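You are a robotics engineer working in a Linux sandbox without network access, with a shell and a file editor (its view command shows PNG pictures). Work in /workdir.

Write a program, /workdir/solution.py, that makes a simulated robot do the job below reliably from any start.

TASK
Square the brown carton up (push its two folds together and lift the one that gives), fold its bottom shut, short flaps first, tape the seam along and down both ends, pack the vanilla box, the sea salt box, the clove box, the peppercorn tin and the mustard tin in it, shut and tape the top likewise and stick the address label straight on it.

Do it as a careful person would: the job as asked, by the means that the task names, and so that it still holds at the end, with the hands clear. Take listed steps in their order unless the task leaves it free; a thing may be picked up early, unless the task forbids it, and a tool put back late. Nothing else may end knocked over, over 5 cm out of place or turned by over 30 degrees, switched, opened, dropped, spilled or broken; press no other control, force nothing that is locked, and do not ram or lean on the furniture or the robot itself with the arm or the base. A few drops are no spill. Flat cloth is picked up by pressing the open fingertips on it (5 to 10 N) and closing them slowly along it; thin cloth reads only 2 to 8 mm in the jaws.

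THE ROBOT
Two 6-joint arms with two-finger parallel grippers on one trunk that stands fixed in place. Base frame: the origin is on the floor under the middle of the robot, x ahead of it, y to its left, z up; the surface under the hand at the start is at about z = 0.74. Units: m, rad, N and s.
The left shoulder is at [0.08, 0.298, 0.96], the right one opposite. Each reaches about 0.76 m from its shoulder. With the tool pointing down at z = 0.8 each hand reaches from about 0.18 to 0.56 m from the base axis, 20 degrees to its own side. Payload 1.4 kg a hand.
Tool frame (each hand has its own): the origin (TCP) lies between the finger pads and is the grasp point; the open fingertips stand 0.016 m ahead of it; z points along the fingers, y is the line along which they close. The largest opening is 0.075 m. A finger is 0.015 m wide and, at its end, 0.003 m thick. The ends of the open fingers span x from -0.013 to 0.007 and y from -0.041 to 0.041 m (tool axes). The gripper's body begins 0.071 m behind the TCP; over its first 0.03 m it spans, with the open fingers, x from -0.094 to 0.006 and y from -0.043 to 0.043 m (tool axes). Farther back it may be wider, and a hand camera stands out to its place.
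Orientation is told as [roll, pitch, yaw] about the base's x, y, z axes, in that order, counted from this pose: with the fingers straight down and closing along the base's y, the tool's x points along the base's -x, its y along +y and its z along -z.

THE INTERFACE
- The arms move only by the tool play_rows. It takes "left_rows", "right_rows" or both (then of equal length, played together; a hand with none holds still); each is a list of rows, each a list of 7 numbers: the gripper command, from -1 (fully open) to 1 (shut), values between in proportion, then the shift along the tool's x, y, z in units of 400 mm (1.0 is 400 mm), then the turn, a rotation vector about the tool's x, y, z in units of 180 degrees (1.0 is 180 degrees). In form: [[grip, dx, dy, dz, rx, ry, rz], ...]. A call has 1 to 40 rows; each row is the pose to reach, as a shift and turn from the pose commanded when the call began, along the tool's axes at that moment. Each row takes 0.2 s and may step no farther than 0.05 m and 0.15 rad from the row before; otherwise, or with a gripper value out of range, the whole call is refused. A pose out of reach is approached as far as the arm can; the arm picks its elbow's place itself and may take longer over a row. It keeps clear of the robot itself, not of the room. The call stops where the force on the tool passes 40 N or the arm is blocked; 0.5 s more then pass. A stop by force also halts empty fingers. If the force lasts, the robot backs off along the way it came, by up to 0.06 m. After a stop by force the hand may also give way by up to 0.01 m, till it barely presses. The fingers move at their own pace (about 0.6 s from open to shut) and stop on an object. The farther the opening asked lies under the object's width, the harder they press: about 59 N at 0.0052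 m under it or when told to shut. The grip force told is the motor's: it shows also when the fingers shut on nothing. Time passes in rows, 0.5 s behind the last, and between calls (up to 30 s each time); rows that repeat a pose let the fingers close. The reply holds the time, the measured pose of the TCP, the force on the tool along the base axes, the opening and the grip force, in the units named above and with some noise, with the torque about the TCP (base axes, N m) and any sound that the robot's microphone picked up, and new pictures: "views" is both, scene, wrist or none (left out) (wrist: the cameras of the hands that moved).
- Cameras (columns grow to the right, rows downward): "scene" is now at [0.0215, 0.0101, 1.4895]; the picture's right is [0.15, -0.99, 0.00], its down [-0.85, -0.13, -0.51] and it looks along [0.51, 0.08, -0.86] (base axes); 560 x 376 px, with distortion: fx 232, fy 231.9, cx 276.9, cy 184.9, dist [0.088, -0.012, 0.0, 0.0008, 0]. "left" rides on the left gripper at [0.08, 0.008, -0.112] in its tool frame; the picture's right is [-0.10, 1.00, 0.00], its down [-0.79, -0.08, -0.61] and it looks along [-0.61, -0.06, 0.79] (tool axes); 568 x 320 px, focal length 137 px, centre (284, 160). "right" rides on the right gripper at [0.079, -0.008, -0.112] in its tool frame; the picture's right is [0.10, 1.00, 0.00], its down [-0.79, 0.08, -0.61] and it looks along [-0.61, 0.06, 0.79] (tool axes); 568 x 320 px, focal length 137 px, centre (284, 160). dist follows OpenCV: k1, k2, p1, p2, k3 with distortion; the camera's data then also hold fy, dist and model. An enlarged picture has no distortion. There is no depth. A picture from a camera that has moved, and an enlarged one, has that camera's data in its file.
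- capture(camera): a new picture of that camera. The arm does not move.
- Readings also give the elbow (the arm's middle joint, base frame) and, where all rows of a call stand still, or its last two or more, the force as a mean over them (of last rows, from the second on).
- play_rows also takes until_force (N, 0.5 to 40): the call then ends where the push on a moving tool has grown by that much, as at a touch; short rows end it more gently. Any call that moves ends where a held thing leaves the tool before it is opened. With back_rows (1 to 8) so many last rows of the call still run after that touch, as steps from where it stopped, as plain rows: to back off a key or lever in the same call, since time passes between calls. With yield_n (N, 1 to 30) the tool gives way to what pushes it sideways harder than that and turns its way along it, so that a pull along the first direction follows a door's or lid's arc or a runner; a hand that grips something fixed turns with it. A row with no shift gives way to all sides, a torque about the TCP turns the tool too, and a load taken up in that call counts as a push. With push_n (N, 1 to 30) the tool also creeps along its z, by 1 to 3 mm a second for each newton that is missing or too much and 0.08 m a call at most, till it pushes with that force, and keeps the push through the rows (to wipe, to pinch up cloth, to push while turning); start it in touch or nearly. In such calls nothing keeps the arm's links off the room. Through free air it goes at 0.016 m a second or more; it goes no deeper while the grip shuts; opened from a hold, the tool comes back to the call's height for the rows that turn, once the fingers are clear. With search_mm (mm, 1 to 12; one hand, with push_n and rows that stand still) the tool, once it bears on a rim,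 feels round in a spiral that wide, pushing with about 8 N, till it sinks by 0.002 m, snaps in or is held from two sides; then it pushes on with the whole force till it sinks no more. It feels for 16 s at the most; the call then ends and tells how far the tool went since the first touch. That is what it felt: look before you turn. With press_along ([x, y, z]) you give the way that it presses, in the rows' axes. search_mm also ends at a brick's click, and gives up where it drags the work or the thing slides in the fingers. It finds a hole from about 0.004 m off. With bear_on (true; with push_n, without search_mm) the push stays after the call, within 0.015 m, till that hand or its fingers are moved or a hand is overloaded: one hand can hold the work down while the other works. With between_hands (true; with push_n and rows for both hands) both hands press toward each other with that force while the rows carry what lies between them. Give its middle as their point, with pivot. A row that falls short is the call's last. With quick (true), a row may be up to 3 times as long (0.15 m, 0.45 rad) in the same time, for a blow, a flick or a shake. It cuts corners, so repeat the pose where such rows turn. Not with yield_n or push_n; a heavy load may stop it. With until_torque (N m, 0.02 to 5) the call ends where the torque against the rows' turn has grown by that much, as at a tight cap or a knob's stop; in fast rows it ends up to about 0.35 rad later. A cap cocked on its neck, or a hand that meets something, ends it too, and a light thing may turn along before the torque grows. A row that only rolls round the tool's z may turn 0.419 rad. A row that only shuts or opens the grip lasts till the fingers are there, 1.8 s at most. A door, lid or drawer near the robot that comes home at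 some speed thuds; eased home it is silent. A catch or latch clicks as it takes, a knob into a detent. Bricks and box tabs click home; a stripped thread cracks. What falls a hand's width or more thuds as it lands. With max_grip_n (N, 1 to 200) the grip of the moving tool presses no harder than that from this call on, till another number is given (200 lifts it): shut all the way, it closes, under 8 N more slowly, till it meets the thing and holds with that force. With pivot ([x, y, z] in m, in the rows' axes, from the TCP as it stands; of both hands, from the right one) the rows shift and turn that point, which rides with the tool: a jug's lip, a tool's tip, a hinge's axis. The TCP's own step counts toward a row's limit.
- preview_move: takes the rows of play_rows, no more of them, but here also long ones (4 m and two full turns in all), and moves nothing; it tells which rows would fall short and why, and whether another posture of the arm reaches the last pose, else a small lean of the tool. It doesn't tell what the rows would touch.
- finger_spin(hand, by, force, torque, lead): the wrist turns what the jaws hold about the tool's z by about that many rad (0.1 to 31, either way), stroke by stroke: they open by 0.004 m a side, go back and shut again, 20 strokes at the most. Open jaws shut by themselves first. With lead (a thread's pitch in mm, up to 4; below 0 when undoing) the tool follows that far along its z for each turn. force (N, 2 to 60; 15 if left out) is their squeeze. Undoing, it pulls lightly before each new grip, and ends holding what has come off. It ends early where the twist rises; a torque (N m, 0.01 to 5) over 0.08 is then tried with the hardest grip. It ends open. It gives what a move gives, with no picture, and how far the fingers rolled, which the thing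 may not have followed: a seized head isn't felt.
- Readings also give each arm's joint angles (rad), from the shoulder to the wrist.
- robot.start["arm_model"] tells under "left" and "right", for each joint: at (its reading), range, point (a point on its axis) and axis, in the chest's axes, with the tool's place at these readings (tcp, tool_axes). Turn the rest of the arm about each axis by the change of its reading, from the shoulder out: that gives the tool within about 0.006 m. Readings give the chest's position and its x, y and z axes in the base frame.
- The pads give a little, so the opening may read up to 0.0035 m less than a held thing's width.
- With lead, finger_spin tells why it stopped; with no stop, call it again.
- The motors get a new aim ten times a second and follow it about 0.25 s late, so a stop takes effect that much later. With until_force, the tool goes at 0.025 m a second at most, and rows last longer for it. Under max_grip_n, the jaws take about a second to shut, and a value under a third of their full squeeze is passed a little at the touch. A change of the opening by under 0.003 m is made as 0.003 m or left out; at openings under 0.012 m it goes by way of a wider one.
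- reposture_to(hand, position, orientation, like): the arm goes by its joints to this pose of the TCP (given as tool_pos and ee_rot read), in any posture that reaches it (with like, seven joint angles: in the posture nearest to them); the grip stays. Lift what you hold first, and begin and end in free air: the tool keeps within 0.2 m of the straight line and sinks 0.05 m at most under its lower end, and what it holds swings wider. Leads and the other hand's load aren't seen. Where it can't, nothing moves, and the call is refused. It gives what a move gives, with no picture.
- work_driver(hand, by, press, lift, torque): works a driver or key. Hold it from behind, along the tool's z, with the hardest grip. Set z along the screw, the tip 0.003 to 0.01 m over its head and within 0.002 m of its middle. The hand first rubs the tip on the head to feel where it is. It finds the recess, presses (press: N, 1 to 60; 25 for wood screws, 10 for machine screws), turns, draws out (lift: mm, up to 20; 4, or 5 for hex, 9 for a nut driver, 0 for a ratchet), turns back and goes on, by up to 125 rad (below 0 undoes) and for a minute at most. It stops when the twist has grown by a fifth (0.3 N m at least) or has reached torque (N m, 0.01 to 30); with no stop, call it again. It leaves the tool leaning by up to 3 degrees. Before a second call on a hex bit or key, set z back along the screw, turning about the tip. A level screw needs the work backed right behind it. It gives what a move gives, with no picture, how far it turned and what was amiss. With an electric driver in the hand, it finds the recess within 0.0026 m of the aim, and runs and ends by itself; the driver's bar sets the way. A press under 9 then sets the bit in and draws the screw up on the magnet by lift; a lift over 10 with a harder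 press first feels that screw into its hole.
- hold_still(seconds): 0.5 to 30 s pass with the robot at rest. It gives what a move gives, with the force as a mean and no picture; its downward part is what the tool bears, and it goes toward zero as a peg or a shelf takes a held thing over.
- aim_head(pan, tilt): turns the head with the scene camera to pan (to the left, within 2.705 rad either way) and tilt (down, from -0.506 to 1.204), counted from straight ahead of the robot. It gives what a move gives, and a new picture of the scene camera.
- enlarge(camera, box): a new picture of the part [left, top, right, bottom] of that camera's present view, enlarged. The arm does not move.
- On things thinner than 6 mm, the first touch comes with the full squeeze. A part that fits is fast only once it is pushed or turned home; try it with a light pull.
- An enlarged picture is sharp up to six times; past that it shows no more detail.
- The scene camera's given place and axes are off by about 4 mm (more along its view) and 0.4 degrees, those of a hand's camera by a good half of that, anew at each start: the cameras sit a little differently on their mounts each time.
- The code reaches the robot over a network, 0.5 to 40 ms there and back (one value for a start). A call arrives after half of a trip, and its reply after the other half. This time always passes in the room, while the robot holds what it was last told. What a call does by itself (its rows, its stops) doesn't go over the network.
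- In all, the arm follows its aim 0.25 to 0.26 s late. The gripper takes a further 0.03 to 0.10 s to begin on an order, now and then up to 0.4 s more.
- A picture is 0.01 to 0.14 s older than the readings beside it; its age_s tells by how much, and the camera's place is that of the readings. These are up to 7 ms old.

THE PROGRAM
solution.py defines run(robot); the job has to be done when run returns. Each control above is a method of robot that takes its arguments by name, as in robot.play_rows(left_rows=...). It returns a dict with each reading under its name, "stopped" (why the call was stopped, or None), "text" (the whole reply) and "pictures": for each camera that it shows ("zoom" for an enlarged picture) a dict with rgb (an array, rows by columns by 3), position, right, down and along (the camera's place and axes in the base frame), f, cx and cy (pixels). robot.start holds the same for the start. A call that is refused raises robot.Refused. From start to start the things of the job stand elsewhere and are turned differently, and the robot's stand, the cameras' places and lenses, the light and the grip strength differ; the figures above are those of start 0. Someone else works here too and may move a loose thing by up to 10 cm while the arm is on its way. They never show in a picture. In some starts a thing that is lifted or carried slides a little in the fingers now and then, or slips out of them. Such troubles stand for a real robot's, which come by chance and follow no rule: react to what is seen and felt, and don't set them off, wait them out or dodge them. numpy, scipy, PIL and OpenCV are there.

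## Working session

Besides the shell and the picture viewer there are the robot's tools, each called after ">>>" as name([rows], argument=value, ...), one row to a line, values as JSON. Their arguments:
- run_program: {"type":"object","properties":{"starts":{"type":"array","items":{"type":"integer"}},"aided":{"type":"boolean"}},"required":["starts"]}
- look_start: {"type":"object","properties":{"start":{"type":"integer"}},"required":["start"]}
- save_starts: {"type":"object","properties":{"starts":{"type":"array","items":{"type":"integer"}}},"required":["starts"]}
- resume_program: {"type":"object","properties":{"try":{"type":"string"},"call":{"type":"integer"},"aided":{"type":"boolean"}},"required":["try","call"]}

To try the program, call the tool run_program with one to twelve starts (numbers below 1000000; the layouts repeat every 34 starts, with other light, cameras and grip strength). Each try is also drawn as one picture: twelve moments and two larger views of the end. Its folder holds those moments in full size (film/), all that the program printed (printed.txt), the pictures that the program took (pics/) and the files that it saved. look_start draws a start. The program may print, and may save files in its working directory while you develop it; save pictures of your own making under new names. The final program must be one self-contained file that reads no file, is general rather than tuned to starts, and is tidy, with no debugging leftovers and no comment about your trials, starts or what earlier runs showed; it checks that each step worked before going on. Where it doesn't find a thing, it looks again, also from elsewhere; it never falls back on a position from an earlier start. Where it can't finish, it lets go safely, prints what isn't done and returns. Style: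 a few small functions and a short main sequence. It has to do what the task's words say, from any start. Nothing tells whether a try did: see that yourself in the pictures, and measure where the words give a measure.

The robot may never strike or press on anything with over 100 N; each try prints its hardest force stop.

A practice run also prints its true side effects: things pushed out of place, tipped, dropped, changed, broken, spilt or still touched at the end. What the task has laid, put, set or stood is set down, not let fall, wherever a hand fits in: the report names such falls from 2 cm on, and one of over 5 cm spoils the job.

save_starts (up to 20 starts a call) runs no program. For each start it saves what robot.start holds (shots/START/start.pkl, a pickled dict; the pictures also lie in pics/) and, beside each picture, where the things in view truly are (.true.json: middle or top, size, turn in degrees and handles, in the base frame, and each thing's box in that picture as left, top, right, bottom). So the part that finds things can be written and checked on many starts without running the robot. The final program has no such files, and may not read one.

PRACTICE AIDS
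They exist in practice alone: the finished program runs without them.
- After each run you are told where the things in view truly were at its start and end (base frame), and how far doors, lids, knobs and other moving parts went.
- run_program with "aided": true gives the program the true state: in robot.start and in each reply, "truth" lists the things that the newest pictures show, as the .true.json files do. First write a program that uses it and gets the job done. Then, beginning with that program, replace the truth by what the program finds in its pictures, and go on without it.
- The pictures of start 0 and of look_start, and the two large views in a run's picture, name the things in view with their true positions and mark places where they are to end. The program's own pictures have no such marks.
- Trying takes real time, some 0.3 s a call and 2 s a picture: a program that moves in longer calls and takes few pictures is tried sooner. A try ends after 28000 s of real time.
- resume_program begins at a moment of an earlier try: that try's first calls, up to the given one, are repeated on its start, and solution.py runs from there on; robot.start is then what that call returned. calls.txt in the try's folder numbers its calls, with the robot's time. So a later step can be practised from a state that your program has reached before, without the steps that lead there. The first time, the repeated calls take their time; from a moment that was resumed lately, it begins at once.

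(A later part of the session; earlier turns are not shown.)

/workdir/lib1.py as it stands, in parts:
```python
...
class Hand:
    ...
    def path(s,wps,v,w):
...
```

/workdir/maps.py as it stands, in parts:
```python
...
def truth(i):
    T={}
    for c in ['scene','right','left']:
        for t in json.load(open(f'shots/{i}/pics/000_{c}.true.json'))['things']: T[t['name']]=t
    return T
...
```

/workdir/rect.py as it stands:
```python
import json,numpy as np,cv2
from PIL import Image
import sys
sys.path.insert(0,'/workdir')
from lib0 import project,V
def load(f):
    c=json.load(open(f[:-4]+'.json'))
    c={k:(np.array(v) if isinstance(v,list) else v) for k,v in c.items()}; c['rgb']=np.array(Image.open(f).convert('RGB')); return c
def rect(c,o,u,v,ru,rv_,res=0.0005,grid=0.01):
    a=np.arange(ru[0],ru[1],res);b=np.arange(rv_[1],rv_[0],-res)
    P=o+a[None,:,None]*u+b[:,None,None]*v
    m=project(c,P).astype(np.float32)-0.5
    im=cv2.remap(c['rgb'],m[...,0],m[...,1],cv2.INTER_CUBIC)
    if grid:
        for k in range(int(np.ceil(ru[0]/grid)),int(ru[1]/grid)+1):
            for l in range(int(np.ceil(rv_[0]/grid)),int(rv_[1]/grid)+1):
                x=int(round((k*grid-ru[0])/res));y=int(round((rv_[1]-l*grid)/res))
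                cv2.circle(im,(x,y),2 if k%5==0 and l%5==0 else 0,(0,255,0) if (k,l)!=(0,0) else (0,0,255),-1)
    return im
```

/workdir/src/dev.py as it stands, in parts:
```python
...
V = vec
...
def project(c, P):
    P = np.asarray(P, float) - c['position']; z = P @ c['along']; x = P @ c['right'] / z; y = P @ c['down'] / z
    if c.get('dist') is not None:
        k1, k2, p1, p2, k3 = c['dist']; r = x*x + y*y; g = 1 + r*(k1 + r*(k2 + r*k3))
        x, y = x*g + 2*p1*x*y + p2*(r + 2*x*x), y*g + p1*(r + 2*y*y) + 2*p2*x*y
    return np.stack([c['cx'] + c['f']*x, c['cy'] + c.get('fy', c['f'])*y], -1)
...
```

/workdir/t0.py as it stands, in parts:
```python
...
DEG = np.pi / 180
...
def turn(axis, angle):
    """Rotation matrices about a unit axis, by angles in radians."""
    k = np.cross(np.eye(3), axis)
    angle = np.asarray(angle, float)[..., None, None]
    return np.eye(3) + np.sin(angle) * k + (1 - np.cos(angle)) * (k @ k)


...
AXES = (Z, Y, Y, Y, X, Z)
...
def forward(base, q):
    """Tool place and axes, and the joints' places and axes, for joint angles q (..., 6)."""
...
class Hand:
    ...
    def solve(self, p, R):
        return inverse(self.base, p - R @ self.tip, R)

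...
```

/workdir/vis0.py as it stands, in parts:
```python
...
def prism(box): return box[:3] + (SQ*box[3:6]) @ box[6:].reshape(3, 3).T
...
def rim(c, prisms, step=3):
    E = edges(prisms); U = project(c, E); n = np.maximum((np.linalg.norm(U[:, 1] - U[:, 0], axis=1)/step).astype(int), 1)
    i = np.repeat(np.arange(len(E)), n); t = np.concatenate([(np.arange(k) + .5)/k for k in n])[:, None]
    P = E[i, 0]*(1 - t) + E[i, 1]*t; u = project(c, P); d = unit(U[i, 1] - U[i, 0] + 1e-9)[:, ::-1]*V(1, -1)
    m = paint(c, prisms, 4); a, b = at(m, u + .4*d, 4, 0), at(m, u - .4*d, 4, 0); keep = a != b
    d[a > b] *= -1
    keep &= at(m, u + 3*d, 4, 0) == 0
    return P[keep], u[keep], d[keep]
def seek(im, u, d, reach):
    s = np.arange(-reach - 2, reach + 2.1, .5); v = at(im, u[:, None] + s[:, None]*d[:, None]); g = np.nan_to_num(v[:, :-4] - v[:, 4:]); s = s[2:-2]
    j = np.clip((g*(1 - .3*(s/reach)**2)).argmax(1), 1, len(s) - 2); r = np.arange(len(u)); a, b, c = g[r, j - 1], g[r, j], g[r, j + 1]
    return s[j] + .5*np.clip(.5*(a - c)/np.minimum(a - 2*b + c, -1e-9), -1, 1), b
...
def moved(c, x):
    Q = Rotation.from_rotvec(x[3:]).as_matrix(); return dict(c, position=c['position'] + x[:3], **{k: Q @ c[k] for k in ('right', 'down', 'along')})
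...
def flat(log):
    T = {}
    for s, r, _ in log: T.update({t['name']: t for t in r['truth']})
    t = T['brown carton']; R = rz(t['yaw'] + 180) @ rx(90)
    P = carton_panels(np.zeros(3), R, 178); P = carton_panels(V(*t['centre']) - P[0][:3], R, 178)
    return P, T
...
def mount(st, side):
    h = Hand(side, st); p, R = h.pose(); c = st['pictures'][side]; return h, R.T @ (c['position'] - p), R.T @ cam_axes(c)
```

```bash
cd /workdir; cat > t2.py <<'EOF'
from vis0 import *
res=pickle.load(open('cal_fit.pkl','rb')); sets=[]; MODE=sys.argv[1]
def tops(P):
    P=sorted(P,key=lambda b:-b[2])[:6]; out=[]
    for b in P:
        c=prism(b).reshape(-1,3); c=c[np.argsort(-c[:,2])[:4]]; m=c.mean(0); c=c[np.argsort(np.arctan2(*(c-m).T[1::-1]))]; out.append(np.array([c,c]))
    return out
def fitcam2(c,PR,im,x,im2):
    for reach in (6,3,2,2):
        P,u,d=rim(moved(c,x),PR); top=P[:,2]>.7475
        s,g=seek(im,u,d,reach); ok=top&(g>.5*np.percentile(g[top],70))
        if MODE=='both':
            s2,g2=seek(im2,u,d,reach); wide=np.abs(((project(moved(c,x),P+.01*Z)-u)*d).sum(1))>2.5
            ok2=~top&wide&(g2>.3*np.percentile(g2[~top],70)) if (~top).any() else ~top; s=np.where(top,s,s2); ok|=ok2
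        P,d,u=P[ok],d[ok],(u+s[:,None]*d)[ok]
        f=lambda x:np.concatenate([((project(moved(c,x),P)-u)*d).sum(1),(x-x0)/V(.01,.01,.01,.03,.03,.03)*.3])
        x0=x.copy(); r=least_squares(f,x,loss='cauchy',f_scale=reach/6,x_scale=.01); x=r.x
    return x,(P,u,d)
for run,out in res.items():
  C,F,log=pickle.load(open('runs/%s/cal.pkl'%run,'rb')); P,T=flat(log); PR=[prism(p) for p in P]
  st=pickle.load(open('shots/%s/start.pkl'%run[9:],'rb'))
  for side in ('left','right'):
    h,mp,mR=mount(st,side); O=[o for o in out if o[0]==side]; D=[]
    for _,q,cmd,c,x,_ in O:
        f=c['rgb'].astype(np.float32); im=f[...,0]-f[...,2]
        x,(Pt,u,d)=fitcam2(c,PR,im,x,im)
        f=lambda x:((project(moved(c,x),Pt)-u)*d).sum(1); r=f(x); J=np.array([(f(x+1e-5*e)-r)/1e-5 for e in np.eye(6)]).T
        w=1/(1+(r/.4)**2); D.append((q,cmd,c['position'],x,J,r,w))
    sets.append((run,side,h.base,mp,mR,D))
    print(run,side,np.array([np.median(np.abs(d[5])) for d in D]).round(2))
pickle.dump(sets,open('cal_sets.pkl','wb'))
EOF
cat > t.py <<'EOF'
from vis0 import *
from scipy.optimize import minimize
sets=pickle.load(open('cal_sets.pkl','rb'))
def grav(base,q,masses=(1.4,1.,.6,.7)):
    p,R,pl,ax=forward(base,q)
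    pts=[(pl[1]+pl[2])/2,(pl[2]+pl[3])/2,pl[4],p+R@V(-.04,0,-.11)]
    tau=np.zeros_like(q)
    for m,x,d in zip(masses,pts,[2,3,5,6]): tau[:d]+=(ax*np.cross(x-pl,-9.81*m*Z)).sum(-1)[:d]
    return tau
def basis(base,q,at,cmd):
    p,R,pl,ax=forward(base,q); tw=lambda a,o:np.r_[np.cross(a,at-o),a]; tr_=lambda a:np.r_[a,0,0,0]
    Rs=[np.eye(3)]
    for i in range(6): Rs.append(Rs[-1]@turn(AXES[i],q[i]))
    J=np.array([tw(ax[i],pl[i]) for i in range(6)]); tau=grav(base,q)
    return dict(off13=J[:3]*DEG,off46=J[3:]*DEG,bt=np.array([tr_(a) for a in np.eye(3)])*.001,br=np.array([tw(a,base) for a in np.eye(3)])*DEG,
      lt=np.array([tr_(a) for i in range(1,6) for a in Rs[i].T])*.001,lr=np.array([tw(a,pl[i]) for i in range(1,6) for a in Rs[i].T])*DEG,
      c=J[1:5]*(tau[1:5]/V(5,5,1,1))[:,None]*DEG,s=J[3:]*np.tanh(tau[3:]/.05)[:,None]*DEG,h=J*np.tanh((cmd-q)/.003)[:,None]*DEG,g=J*(q-V(0,.3,1.6,.7,0,0))[:,None]*DEG,
      mt=np.array([tr_(a) for a in R.T])*.001,mr=np.array([tw(a,at) for a in R.T])*DEG)
keys=list(basis(V(0,0,0),np.zeros(6),Z,np.zeros(6))); data=[]
for run,side,base,mp,mR,D in sets:
    A=[];y=[];T=[];Wn=[]
    for q,cmd,cp,x,J,r,w in D:
        B=basis(base,q,cp,cmd); sizes=[len(B[k]) for k in keys]+[1]; J1=np.c_[J,np.ones(len(J))]; H=J1.T@(J1*w[:,None]); x1=np.r_[x,0]-np.linalg.solve(H+1e-6*np.eye(7),J1.T@(w*r))
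        a=np.zeros((7,sum(sizes))); a[:6,:-1]=np.vstack([B[k] for k in keys]).T; a[6,-1]=1; A.append(a); y.append(x1); Wn.append(np.linalg.inv(H+1e-6*np.eye(7)))
        B=basis(base,q,forward(base,q)[0],cmd); T.append(np.c_[np.vstack([B[k]*(k not in('mt','mr')) for k in keys]).T,np.zeros(6)])
    data.append(tuple(map(np.array,(A,y,Wn,T))))
from scipy.linalg import block_diag
def post(d,s,idx=slice(None)):
    A,y,Wn,T=d; pr=np.repeat(np.r_[s[:len(keys)],.3],sizes); a=np.vstack(A[idx])*pr; N=block_diag(*[w*s[-3]**2+np.diag([(s[-2]*1e-3)**2]*3+[(s[-1]*DEG)**2]*3+[.01]) for w in Wn[idx]])
    K=a@a.T+N; yy=y[idx].ravel(); al=np.linalg.solve(K,yy); return .5*yy@al+.5*np.linalg.slogdet(K)[1],pr*(a.T@al)
s0=np.array([.7,2,3,.5,1,.2,.3,.2,.1,.3,2.3,.23,.7,.5,.1])
r=minimize(lambda l:sum(post(d,np.exp(l))[0] for d in data)+.1*((l-np.log(s0))**2).sum(),np.log(s0),method='L-BFGS-B',options=dict(maxiter=30)); s=np.exp(r.x)
print(dict(zip(keys+['px','nt','nr'],s.round(2).tolist())),r.fun)
for d,S in zip(data,sets):
    x=post(d,s)[1]; a,b=post(d,s,slice(0,None,2))[1],post(d,s,slice(1,None,2))[1]; e=np.linalg.norm((d[3]@(a-b))[:,:3],axis=1)*1e3
    print(S[:2],'split diff',e.mean().round(1),e.max().round(1),'size',np.linalg.norm((d[3]@x)[:,:3],axis=1).mean().round(4)); parts=np.split(x,np.cumsum(sizes)[:-1]); print('   ',{k:p.round(1).tolist() for k,p in zip(keys+['bias'],parts) if k in('off13','off46','bt','br','c','mt','bias')})
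EOF
sed -i '1a import sys' t2.py; export OMP_NUM_THREADS=1; for m in top both; do python t2.py $m; time python t.py; done
```

```text
049_start30 left [0.07 0.08 0.07 0.13 0.08 0.08 0.1  0.11 0.11 0.1  0.11 0.11 0.08 0.09 0.07 0.12]
049_start30 right [0.1  0.09 0.09 0.11 0.11 0.12 0.07 0.12 0.1  0.07 0.16 0.07 0.07 0.12 0.13 0.08]
049_start5 left [0.1  0.23 0.06 0.09 0.05 0.07 0.05 0.07 0.08 0.08 0.08 0.04 0.09 0.06 0.31 0.09]
049_start5 right [0.05 0.07 0.07 0.06 0.12 0.08 0.1  0.07 0.07 0.19 0.1  0.1  0.09 0.06 0.07 0.04]
{'off13': 0.2, 'off46': 1.62, 'bt': 5.66, 'br': 0.19, 'lt': 0.76, 'lr': 0.18, 'c': 0.25, 's': 0.16, 'h': 0.09, 'g': 0.1, 'mt': 2.08, 'mr': 0.12, 'px': 1.02, 'nt': 5.95, 'nr': 0.18} -1425.1732671256918
('049_start30', 'left') split diff 1.8 2.5 size 0.0063
    {'off13': [-0.0, 0.0, 0.0], 'off46': [0.2, -1.8, -2.3], 'bt': [-0.8, -1.4, -2.4], 'br': [0.1, -0.0, -0.0], 'c': [0.1, 0.1, 0.1, 0.0], 'mt': [0.3, 0.3, 0.2], 'bias': [0.1]}
('049_start30', 'right') split diff 1.0 1.5 size 0.004
    {'off13': [0.1, 0.0, 0.0], 'off46': [1.4, 0.3, 0.1], 'bt': [4.8, 0.2, 0.6], 'br': [-0.0, -0.1, 0.1], 'c': [0.0, 0.0, 0.2, 0.0], 'mt': [0.7, -0.1, -0.3], 'bias': [-0.0]}
('049_start5', 'left') split diff 2.4 2.8 size 0.0065
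    {'off13': [-0.1, 0.0, -0.0], 'off46': [-2.5, -2.3, -1.9], 'bt': [-8.7, -2.0, 0.1], 'br': [-0.0, -0.1, -0.1], 'c': [0.1, -0.0, 0.3, 0.0], 'mt': [-0.7, -0.0, 0.1], 'bias': [-0.3]}
('049_start5', 'right') split diff 9.3 10.7 size 0.0122
    {'off13': [-0.1, 0.1, 0.0], 'off46': [1.6, -1.0, 0.2], 'bt': [12.4, -4.8, -0.9], 'br': [-0.0, -0.1, -0.1], 'c': [0.2, 0.0, -0.1, -0.1], 'mt': [-4.4, 0.3, -1.1], 'bias': [-0.1]}
049_start30 left [0.07 0.08 0.36 0.13 0.2  0.14 0.11 0.18 0.26 0.1  0.2  0.09 0.08 0.09 0.07 0.12]
049_start30 right [0.06 0.09 0.12 0.48 0.17 0.13 0.12 0.3  0.15 0.08 0.17 0.08 0.06 0.16 0.14 0.11]
049_start5 left [0.09 0.26 0.06 0.23 0.05 0.29 0.05 0.23 0.08 0.07 0.13 0.05 0.09 0.23 0.32 0.1 ]
049_start5 right [0.05 0.08 0.07 0.14 0.12 0.17 0.21 0.07 0.14 0.23 0.09 0.12 0.13 0.11 0.09 0.05]
{'off13': 0.95, 'off46': 1.65, 'bt': 6.27, 'br': 0.39, 'lt': 2.18, 'lr': 0.08, 'c': 0.11, 's': 0.1, 'h': 0.02, 'g': 0.13, 'mt': 3.49, 'mr': 0.36, 'px': 3.07, 'nt': 2.71, 'nr': 0.03} -1376.0847936032683
('049_start30', 'left') split diff 2.3 3.0 size 0.0083
    {'off13': [-0.0, 0.2, 0.5], 'off46': [-0.4, -1.8, -2.3], 'bt': [-1.1, -0.2, -2.1], 'br': [0.1, -0.2, -0.0], 'c': [0.0, 0.0, 0.0, -0.0], 'mt': [0.3, -1.2, -1.5], 'bias': [0.2]}
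('049_start30', 'right') split diff 2.6 3.4 size 0.005
    {'off13': [0.4, 0.5, 0.3], 'off46': [1.3, 0.6, 0.1], 'bt': [8.1, -1.7, -0.2], 'br': [0.1, -0.3, 0.1], 'c': [0.0, 0.0, 0.0, -0.0], 'mt': [4.3, -0.6, -2.1], 'bias': [-0.0]}
('049_start5', 'left') split diff 6.4 8.6 size 0.0063
    {'off13': [-0.6, -0.0, -0.1], 'off46': [-3.1, -1.8, -1.8], 'bt': [-10.0, 1.6, -5.5], 'br': [-0.2, -0.2, -0.1], 'c': [0.0, 0.0, 0.0, -0.0], 'mt': [3.1, 0.1, -3.2], 'bias': [0.1]}
('049_start5', 'right') split diff 15.0 19.6 size 0.0147
    {'off13': [-0.9, 1.5, 1.4], 'off46': [-0.6, -0.6, -1.3], 'bt': [9.6, -1.8, -0.8], 'br': [0.4, -0.3, -0.2], 'c': [0.0, 0.0, 0.0, -0.0], 'mt': [-6.8, -2.6, -0.6], 'bias': [-0.6]}
real	0m1.583s
user	0m1.468s
sys	0m0.053s

real	0m1.443s
user	0m1.378s
sys	0m0.038s
```

```bash
cd /workdir; export OMP_NUM_THREADS=1; python t2.py top >/dev/null; cat >> t.py <<'EOF'
s=np.array([.3,1.6,6,.2,.7,.15,.25,.1,.05,.1,2.3,.23,.7,1,.1])
for d,S in zip(data,sets):
    A,y,Wn,T=d; W0=Wn.copy(); k=np.ones(len(y))
    for it in range(8):
        N=W0*s[-3]**2+np.diag([(s[-2]*1e-3)**2]*3+[(s[-1]*DEG)**2]*3+[.01]); d2=(A,y,(N*k[:,None,None]-(N-W0*s[-3]**2))/s[-3]**2,T); x=post(d2,s)[1]; e=y-A@x; m=np.einsum('ni,nij,nj->n',e,np.linalg.inv(N),e); k=1+(m/12)**2
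    print(S[:2],m.round(0)); a,b=post(d2,s,slice(0,None,2))[1],post(d2,s,slice(1,None,2))[1]; print('  split',(np.linalg.norm((T@(a-b))[:,:3],axis=1)*1e3).mean().round(1))
    parts=np.split(x,np.cumsum(sizes)[:-1]); print('   ',{k:p.round(1).tolist() for k,p in zip(keys+['bias'],parts) if k in('off13','off46','bt','br','c','mt','bias')})
    for i in np.flatnonzero(m>25): print('     ',i,S[5][i][0].round(1),(e[i]*V(1e3,1e3,1e3,57,57,57,1)).round(1),len(S[5][i][5]))
EOF
python t.py | tail -n +10
```

```text
('049_start30', 'left') [4. 3. 2. 3. 2. 8. 1. 4. 2. 3. 1. 3. 1. 3. 3. 2.]
  split 1.4
    {'off13': [-0.2, -0.0, 0.1], 'off46': [0.2, -1.7, -2.5], 'bt': [2.2, -1.5, -3.2], 'br': [0.1, -0.3, -0.1], 'c': [0.1, 0.1, 0.2, 0.0], 'mt': [0.4, -0.2, -1.0], 'bias': [0.2]}
('049_start30', 'right') [3. 2. 2. 3. 2. 7. 1. 2. 9. 3. 4. 5. 4. 4. 2. 5.]
  split 1.1
    {'off13': [0.2, -0.0, 0.1], 'off46': [1.4, 0.3, 0.1], 'bt': [8.6, -0.3, -1.6], 'br': [-0.0, -0.3, 0.1], 'c': [0.1, 0.1, 0.3, 0.0], 'mt': [2.3, -0.2, -1.8], 'bias': [0.0]}
('049_start5', 'left') [  1.  93.   1.  10.   2.   2.   2.   4.   3.   1.   2.   2.   3.   3. 126.   2.]
  split 2.8
    {'off13': [-0.2, -0.0, -0.0], 'off46': [-2.8, -2.2, -1.8], 'bt': [-9.4, -3.1, -2.4], 'br': [0.0, -0.3, -0.1], 'c': [0.2, 0.0, 0.2, -0.0], 'mt': [0.3, 0.3, -1.3], 'bias': [-0.1]}
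      1 [ 0.   0.1  2.4 -0.4  0.8  1.6] [-26.2  -9.1  41.8   3.4   1.9   3.3  -0.5] 56
      14 [ 0.   0.1  2.4 -0.4  0.8  1.6] [-18.3  -8.5  41.8   3.1   2.8   3.1  -0.4] 58
('049_start5', 'right') [   7.    1.    2.    3.  234.    4.    8.    2.   10. 2390.    2.    5.    2.    1.    1.    6.]
  split 2.1
    {'off13': [-0.1, 0.1, 0.3], 'off46': [1.1, -0.7, -0.0], 'bt': [9.2, -0.5, -0.5], 'br': [-0.1, -0.4, -0.0], 'c': [0.2, 0.2, 0.2, -0.1], 'mt': [-4.5, 1.1, 1.6], 'bias': [0.3]}
      4 [ 0.2 -0.1  2.5 -0.  -0.6  1.9] [  1.7  64.8  37.8 -10.6   0.6  -0.    0.1] 81
      9 [ 0.3  0.4  1.5  1.  -0.5  0.4] [ 162.5 -110.7  -66.2   15.7    9.2   14.7    2. ] 72
```

```bash
cd /workdir
python maps.py; ls -la --time-style=full-iso runs/049_start5 runs/041_start30 | head -40; tail -3 runs/041_start30/calls.txt
```

```text
runs/041_start30:
total 6132
drwxr-xr-x  4 agent agent    4096 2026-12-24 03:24:46.506926972 +0000 .
drwxr-xr-x 50 agent agent    4096 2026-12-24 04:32:52.871099328 +0000 ..
-rw-r--r--  1 agent agent     430 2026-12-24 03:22:41.108811273 +0000 b3.cam
-rw-r--r--  1 agent agent  265630 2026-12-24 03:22:41.102921682 +0000 b3.png
-rw-r--r--  1 agent agent     430 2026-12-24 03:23:15.599475763 +0000 b4.cam
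-rw-r--r--  1 agent agent  283909 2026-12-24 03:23:15.594923137 +0000 b4.png
-rw-r--r--  1 agent agent     430 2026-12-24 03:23:37.925259591 +0000 b7.cam
-rw-r--r--  1 agent agent  263387 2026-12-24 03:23:37.918924079 +0000 b7.png
-rw-r--r--  1 agent agent    2404 1970-01-01 00:00:00.000000000 +0000 calls.txt
-rw-r--r--  1 agent agent  639235 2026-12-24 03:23:59.613902604 +0000 ck_cut.pkl
-rw-r--r--  1 agent agent  639235 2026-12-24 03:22:05.131903321 +0000 ck_gun.pkl
-rw-r--r--  1 agent agent  639235 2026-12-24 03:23:04.335949797 +0000 ck_half.pkl
-rw-r--r--  1 agent agent  639235 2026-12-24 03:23:23.642923477 +0000 ck_over.pkl
-rw-r--r--  1 agent agent     430 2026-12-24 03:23:59.611383503 +0000 d.cam
-rw-r--r--  1 agent agent  269243 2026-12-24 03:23:59.606924994 +0000 d.png
drwxr-xr-x  2 agent agent    4096 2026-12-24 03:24:46.438926969 +0000 film
-rw-r--r--  1 agent agent 1306384 1970-01-01 00:00:00.000000000 +0000 film.png
-rw-r--r--  1 agent agent     430 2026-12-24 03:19:09.404932671 +0000 long.cam
-rw-r--r--  1 agent agent  291487 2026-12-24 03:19:09.398912753 +0000 long.png
drwxr-xr-x  2 agent agent    4096 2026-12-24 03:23:59.446245474 +0000 pics
-rw-r--r--  1 agent agent    2105 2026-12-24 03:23:59.613902604 +0000 printed.txt
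-rw-r--r--  1 agent agent   51877 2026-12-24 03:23:59.462924988 +0000 replies.txt
-rw-r--r--  1 agent agent   35870 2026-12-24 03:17:48.380473988 +0000 solution.py
-rw-r--r--  1 agent agent     430 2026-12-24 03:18:42.955952083 +0000 spun.cam
-rw-r--r--  1 agent agent  295698 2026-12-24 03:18:42.950911638 +0000 spun.png
-rw-r--r--  1 agent agent     430 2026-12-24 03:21:22.064624676 +0000 w1.cam
-rw-r--r--  1 agent agent  283194 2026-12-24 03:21:22.058918349 +0000 w1.png
-rw-r--r--  1 agent agent     430 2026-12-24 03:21:03.919240408 +0000 w2.cam
-rw-r--r--  1 agent agent  275507 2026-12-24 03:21:03.914917583 +0000 w2.png

runs/049_start5:
total 19956
drwxr-xr-x  4 agent agent     4096 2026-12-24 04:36:34.011108655 +0000 .
drwxr-xr-x 50 agent agent     4096 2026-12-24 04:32:52.871099328 +0000 ..
-rw-r--r--  1 agent agent 18824928 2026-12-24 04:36:19.831108057 +0000 cal.pkl
-rw-r--r--  1 agent agent     1503 1970-01-01 00:00:00.000000000 +0000 calls.txt
drwxr-xr-x  2 agent agent     4096 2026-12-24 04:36:33.955108653 +0000 film
-rw-r--r--  1 agent agent  1485418 1970-01-01 00:00:00.000000000 +0000 film.png
115 342.8 s play_rows
116 347.0 s play_rows
117 347.0 s enlarge
```

View /workdir/pics/a.png

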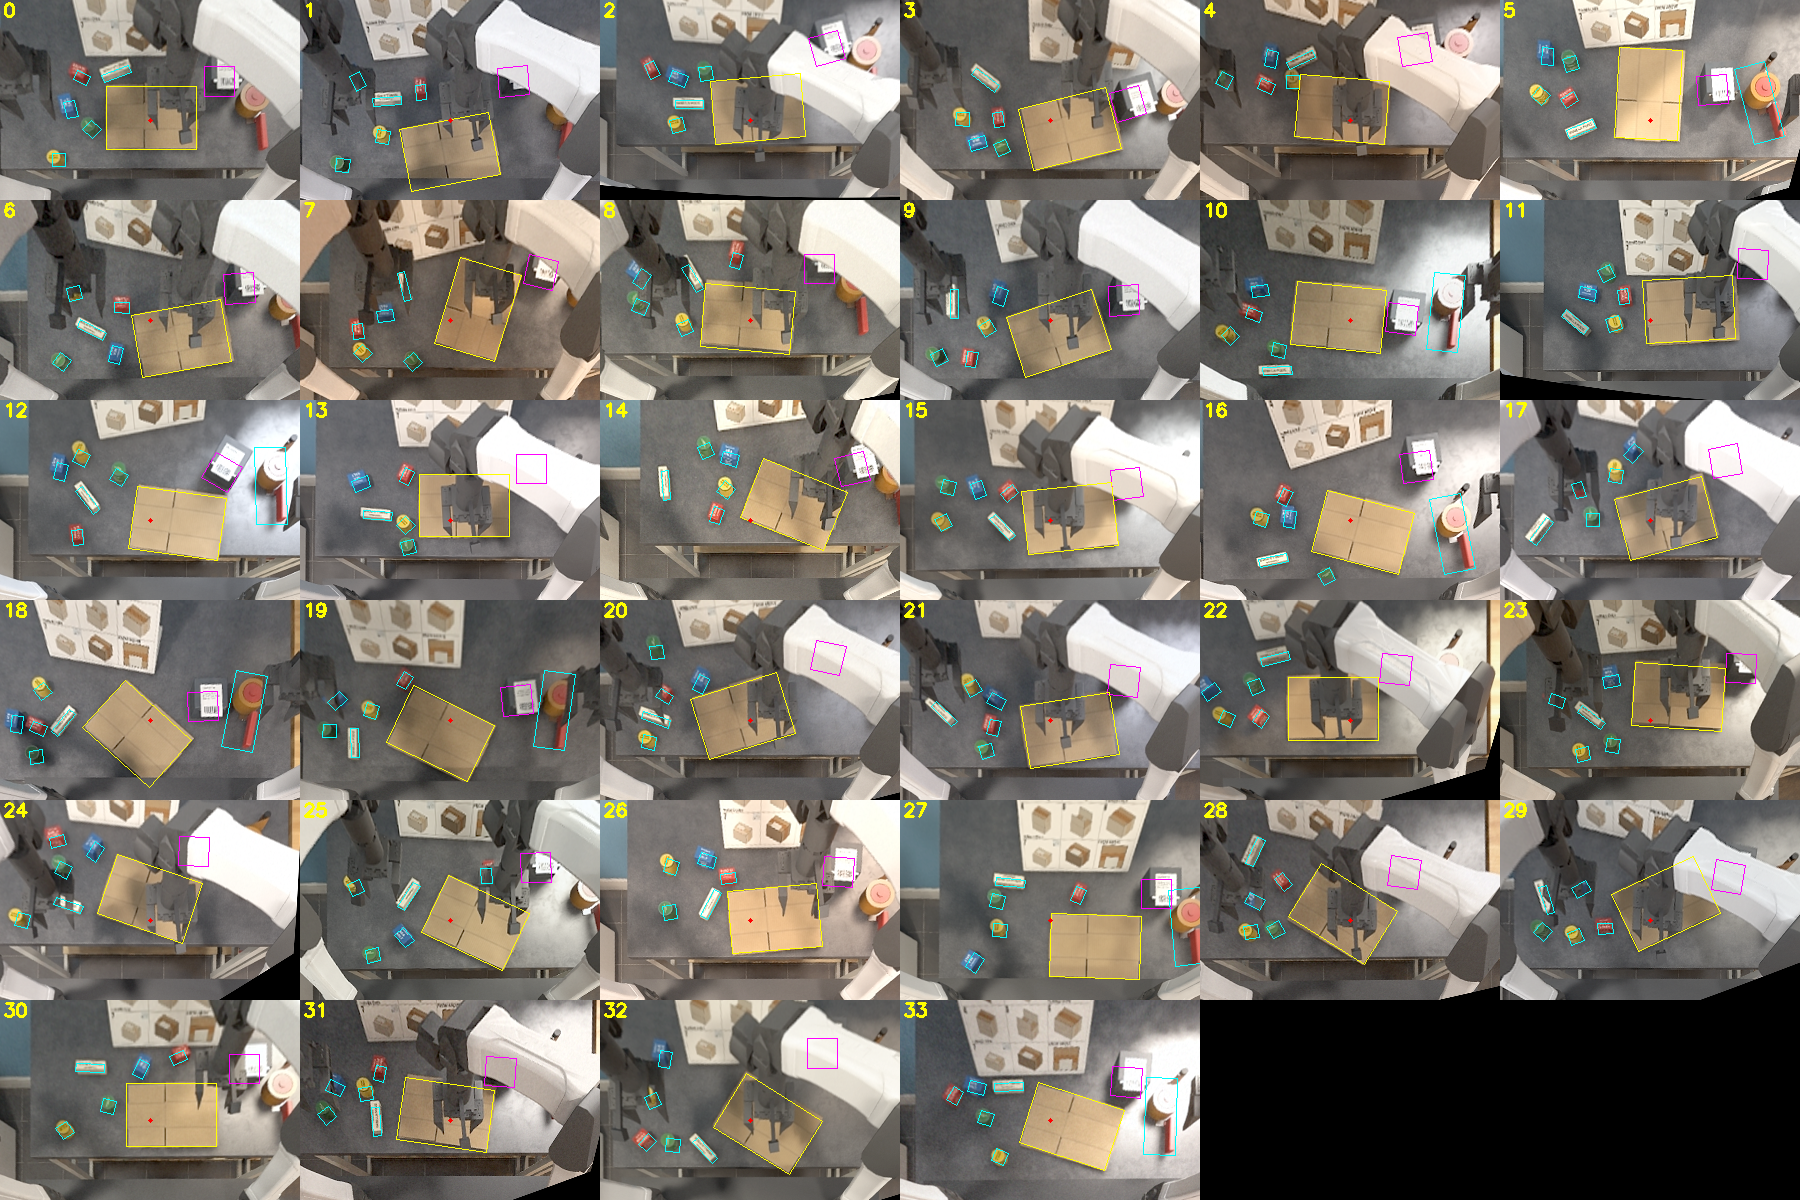

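```bash
cd /workdir; cat > t.py <<'EOF'
import glob,os,pickle,re,json,numpy as np
from maps import truth
for r in ['029','041','042','044','045','046','047','048','049']:
  for d in glob.glob('runs/%s_*'%r):
    calls=[l.split() for l in open(d+'/calls.txt') if re.match(r'\d',l)]; T={int(c[0]):float(c[1]) for c in calls}
    pics=[int(c[0]) for c in calls if c[3] in('enlarge','capture')]
    t0=os.path.getmtime(d+'/solution.py'); ck=sorted((os.path.getmtime(f),pickle.load(open(f,'rb'))[0],f.split('ck_')[1][:-4]) for f in glob.glob(d+'/ck_*.pkl'))
    print(d,'end %.0f s real; last call %d t=%.0f'%(os.path.getmtime(d+'/replies.txt')-t0,max(T),T[max(T)]),'first',open(d+'/replies.txt').readline()[:5],[(n,'%.0f'%(t-t0),c,T.get(c)) for t,c,n in ck])
for i in (0,3,5,10,27,18): print(i,{k:v for k,v in truth(i).get('carton leaflet',{}).items() if k not in('box','name')})
print(sorted({n for i in range(34) for n in truth(i)}))
for n in ('vanilla box','sea salt box','clove box','peppercorn tin','mustard tin','address label'): print(n,{tuple(truth(i)[n]['size']) for i in range(34) if n in truth(i)})
EOF
python t.py
```

```text
runs/029_start30 end 257 s real; last call 62 t=252 first #34 e [('short', '142', 43, 183.5), ('long', '239', 56, 240.3), ('held', '257', 62, 251.9)]
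runs/041_start30 end 371 s real; last call 117 t=347 first #51 p [('gun', '257', 96, 306.5), ('half', '316', 105, 328.1), ('over', '335', 108, 334.7), ('cut', '371', 117, 347.0)]
runs/042_start30 end 524 s real; last call 157 t=443 first #118  [('back', '441', 141, 398.9), ('t1', '478', 149, 421.6), ('t2', '524', 157, 443.1)]
runs/044_start30 end 200 s real; last call 195 t=574 first #168  [('packed', '128', 187, 524.4), ('short', '200', 195, 573.8)]
runs/045_start30 end 320 s real; last call 249 t=677 first #196  [('spun', '186', 209, 602.7), ('held', '320', 249, 677.0)]
runs/046_start30 end 386 s real; last call 297 t=783 first #250  [('gun', '227', 257, 699.0), ('half', '271', 266, 720.6), ('over', '286', 269, 727.2), ('cut', '313', 277, 738.5), ('taped', '386', 297, 783.0)]
runs/047_start30 end 304 s real; last call 313 t=801 first #298  [('label', '304', 313, 800.8)]
runs/048_start30 end 93 s real; last call 334 t=828 first #314  [('pressed', '63', 323, 815.2)]
runs/049_start30 end 198 s real; last call 78 t=149 first #1 pl []
runs/049_start5 end 207 s real; last call 78 t=153 first #1 pl []
0 {}
3 {}
5 {}
10 {}
27 {}
18 {}
['address label', 'brown carton', 'brown carton back bottom flap', 'brown carton back top flap', 'brown carton back wall', 'brown carton front bottom flap', 'brown carton front top flap', 'brown carton inside', 'brown carton left bottom flap', 'brown carton left top flap', 'brown carton left wall', 'brown carton right bottom flap', 'brown carton right top flap', 'brown carton right wall', 'clove box', 'label feeder', 'mustard tin', 'peppercorn tin', 'red tape gun', 'sea salt box', 'vanilla box']
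vanilla box {(0.115, 0.032, 0.026)}
sea salt box {(0.066, 0.046, 0.04)}
clove box {(0.06, 0.042, 0.036)}
peppercorn tin {(0.053, 0.053, 0.04)}
mustard tin {(0.053, 0.053, 0.04)}
address label {(0.076, 0.114, 0.0)}
```

```bash
cd /workdir; ls -la --time-style=full-iso runs/049_start30/solution.py runs/049_start5/solution.py runs/049_start*/cal.pkl; nproc; free -g | head -2; cat runs/048_start30/printed.txt | tail -30 | cut -c1-300; python - <<'EOF'
import pickle
C,F,log=pickle.load(open('runs/049_start5/cal.pkl','rb'))
T={}
for s,r,_ in log: T.update({t['name']:t for t in r['truth']})
for n in T:
    if 'carton' not in n or 'leaflet' in n: print(T[n])
for k in (0,1): print({a:(b.shape if a=='rgb' else b) for a,b in list(log[k][1]['pictures'].values())[0].items()})
EOF
```

```text
-rw-r--r-- 1 agent agent 18825876 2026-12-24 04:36:11.195107693 +0000 runs/049_start30/cal.pkl
-rw-r--r-- 1 agent agent    52134 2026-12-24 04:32:52.881856486 +0000 runs/049_start30/solution.py
-rw-r--r-- 1 agent agent 18824928 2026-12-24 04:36:19.831108057 +0000 runs/049_start5/cal.pkl
-rw-r--r-- 1 agent agent    52134 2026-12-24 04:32:52.647015698 +0000 runs/049_start5/solution.py
2
               total        used        free      shared  buff/cache   available
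Mem:               3           0           3           0           0           3
{'centre': [0.482, -0.046, 0.914], 'size': [0.076, 0.114, 0.0], 'yaw': -112.0, 'tilt': 38, 'foot_top_z': [0.88, 0.948]}
l0 C[0.467 0.001 0.792] yaw68.4 up+z tilt0 lw87.8 bot ?,90,?,? top 90,90,90,90
{'centre': [0.482, -0.046, 0.914], 'size': [0.076, 0.114, 0.0], 'yaw': -112.0, 'tilt': 38, 'foot_top_z': [0.88, 0.948]}
 R [ 0.426 -0.019  0.857] e [ 2. -1.  6.] [-0. -1. -0.] F [-2.  0. -1.] w0.0003
l1 C[0.468 0.001 0.792] yaw68.3 up+z tilt0 lw87.8 bot ?,?,?,? top 90,90,90,90
{'centre': [0.469, -0.043, 0.853], 'size': [0.076, 0.114, 0.0], 'yaw': -112.0, 'tilt': 2, 'foot_top_z': [0.845, 0.862]}
gap 0.055091711933555235
{'centre': [0.47, -0.042, 0.852], 'size': [0.076, 0.114, 0.0], 'yaw': -112.0, 'tilt': 0, 'foot_top_z': [0.845, 0.86]}
CHECKPOINT pressed call 323 t=815
 R [ 0.383 -0.003  0.859] e [ 2. -2. -1.] [-0. -0. -0.] F [-3.  1.  1.] w0.0203
{'centre': [0.468, -0.041, 0.845], 'size': [0.076, 0.114, 0.0], 'yaw': -112.0, 'tilt': 0, 'foot_top_z': [0.845, 0.846]}
l4 C[0.468 0.002 0.792] yaw67.8 up+z tilt0 lw87.8 bot ?,90,?,? top 90,90,90,90
l5 C[0.468 0.002 0.792] yaw67.9 up+z tilt0 lw87.8 bot ?,90,?,? top 90,90,90,90
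{'centre': [0.468, -0.041, 0.845], 'size': [0.076, 0.114, 0.0], 'yaw': -112.0, 'tilt': 0, 'foot_top_z': [0.845, 0.845]}
{'name': 'vanilla box', 'centre': [0.386, 0.277, 0.753], 'size': [0.115, 0.032, 0.026], 'yaw': -67.0, 'tilt': 0, 'foot_top_z': [0.74, 0.766]}
{'name': 'sea salt box', 'centre': [0.676, 0.411, 0.76], 'size': [0.066, 0.046, 0.04], 'yaw': -3.0, 'tilt': 0, 'foot_top_z': [0.74, 0.78]}
{'name': 'clove box', 'centre': [0.503, 0.323, 0.758], 'size': [0.06, 0.042, 0.036], 'yaw': 123.0, 'tilt': 0, 'foot_top_z': [0.74, 0.776]}
{'name': 'peppercorn tin', 'centre': [0.646, 0.317, 0.76], 'size': [0.053, 0.053, 0.04], 'yaw': -72.0, 'tilt': 0, 'foot_top_z': [0.74, 0.78]}
{'name': 'mustard tin', 'centre': [0.517, 0.437, 0.76], 'size': [0.053, 0.053, 0.04], 'yaw': -42.0, 'tilt': 0, 'foot_top_z': [0.74, 0.78]}
{'name': 'address label', 'centre': [0.516, -0.251, 0.815], 'size': [0.076, 0.114, 0.0], 'yaw': -86.0, 'tilt': 0, 'foot_top_z': [0.814, 0.816]}
{'name': 'red tape gun', 'centre': [0.49, -0.435, 0.769], 'size': [0.307, 0.125, 0.058], 'yaw': 15.0, 'tilt': 0, 'foot_top_z': [0.74, 0.798], 'handles': [[0.404, -0.476, 0.769]]}
{'name': 'label feeder', 'centre': [0.542, -0.249, 0.777], 'size': [0.12, 0.118, 0.075], 'yaw': -86.0, 'tilt': 0, 'foot_top_z': [0.74, 0.815]}
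{'position': array([0.0215, 0.0152, 1.4905]), 'right': array([ 0.2204, -0.9754,  0.    ]), 'down': array([-0.8298, -0.1875, -0.5256]), 'along': array([ 0.5126,  0.1159, -0.8507]), 'f': 284.1, 'cx': 276.9, 'cy': 184.9, 'fy': 284.1, 'dist': array([ 0.088 , -0.012 ,  0.    ,  0.0008,  0.    ]), 'model': 'radial', 'age_s': 0.017, 'rgb': (376, 560, 3)}
{'position': array([0.0215, 0.0152, 1.4905]), 'right': array([ 0.2204, -0.9754,  0.    ]), 'down': array([-0.8298, -0.1875, -0.5256]), 'along': array([ 0.5126,  0.1159, -0.8508]), 'f': 845.2, 'cx': 172.9, 'cy': 212.3, 'age_s': 0.033, 'rgb': (375, 560, 3)}
```

```bash
cd /workdir; cat > t2.py <<'EOF'
from vis0 import *
res=pickle.load(open('cal_fit.pkl','rb')); ims=[]
def top(c,x0=.2,x1=1.1,y0=-.7,y1=.7,res=.003):
    xs,ys=np.meshgrid(np.arange(x1,x0,-res),np.arange(y1,y0,-res),indexing='ij'); P=np.stack([xs,ys,0*xs+.74],-1); u=project(c,P).astype(np.float32)-.5; u[(P-c['position'])@c['along']<.02]=-1
    return cv2.remap(c['rgb'],u[...,0],u[...,1],cv2.INTER_LINEAR)
for run,ks in (('049_start5',(3,21)),('049_start30',(5,23))):
    C,F,log=pickle.load(open('runs/%s/cal.pkl'%run,'rb')); ims.append(top(log[0][1]['pictures']['scene']))
    for k in ks: ims.append(top(moved(res[run][k][3],res[run][k][4])))
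a=np.vstack([np.hstack(ims[:3]),np.hstack(ims[3:])]); b=np.hstack([pickle.load(open('runs/%s/cal.pkl'%r,'rb'))[2][0][1]['pictures']['scene']['rgb'] for r in res]); b=cv2.resize(b,(a.shape[1],a.shape[1]*376//1120))
Image.fromarray(np.vstack([a,b])).save('pics/a.png')
EOF
python t2.py; grep -h -i leaflet -r runs/*/replies.txt runs/*/printed.txt start0/pics/*.json 2>/dev/null | head -3 | cut -c1-400
```

```text
(no output)
```

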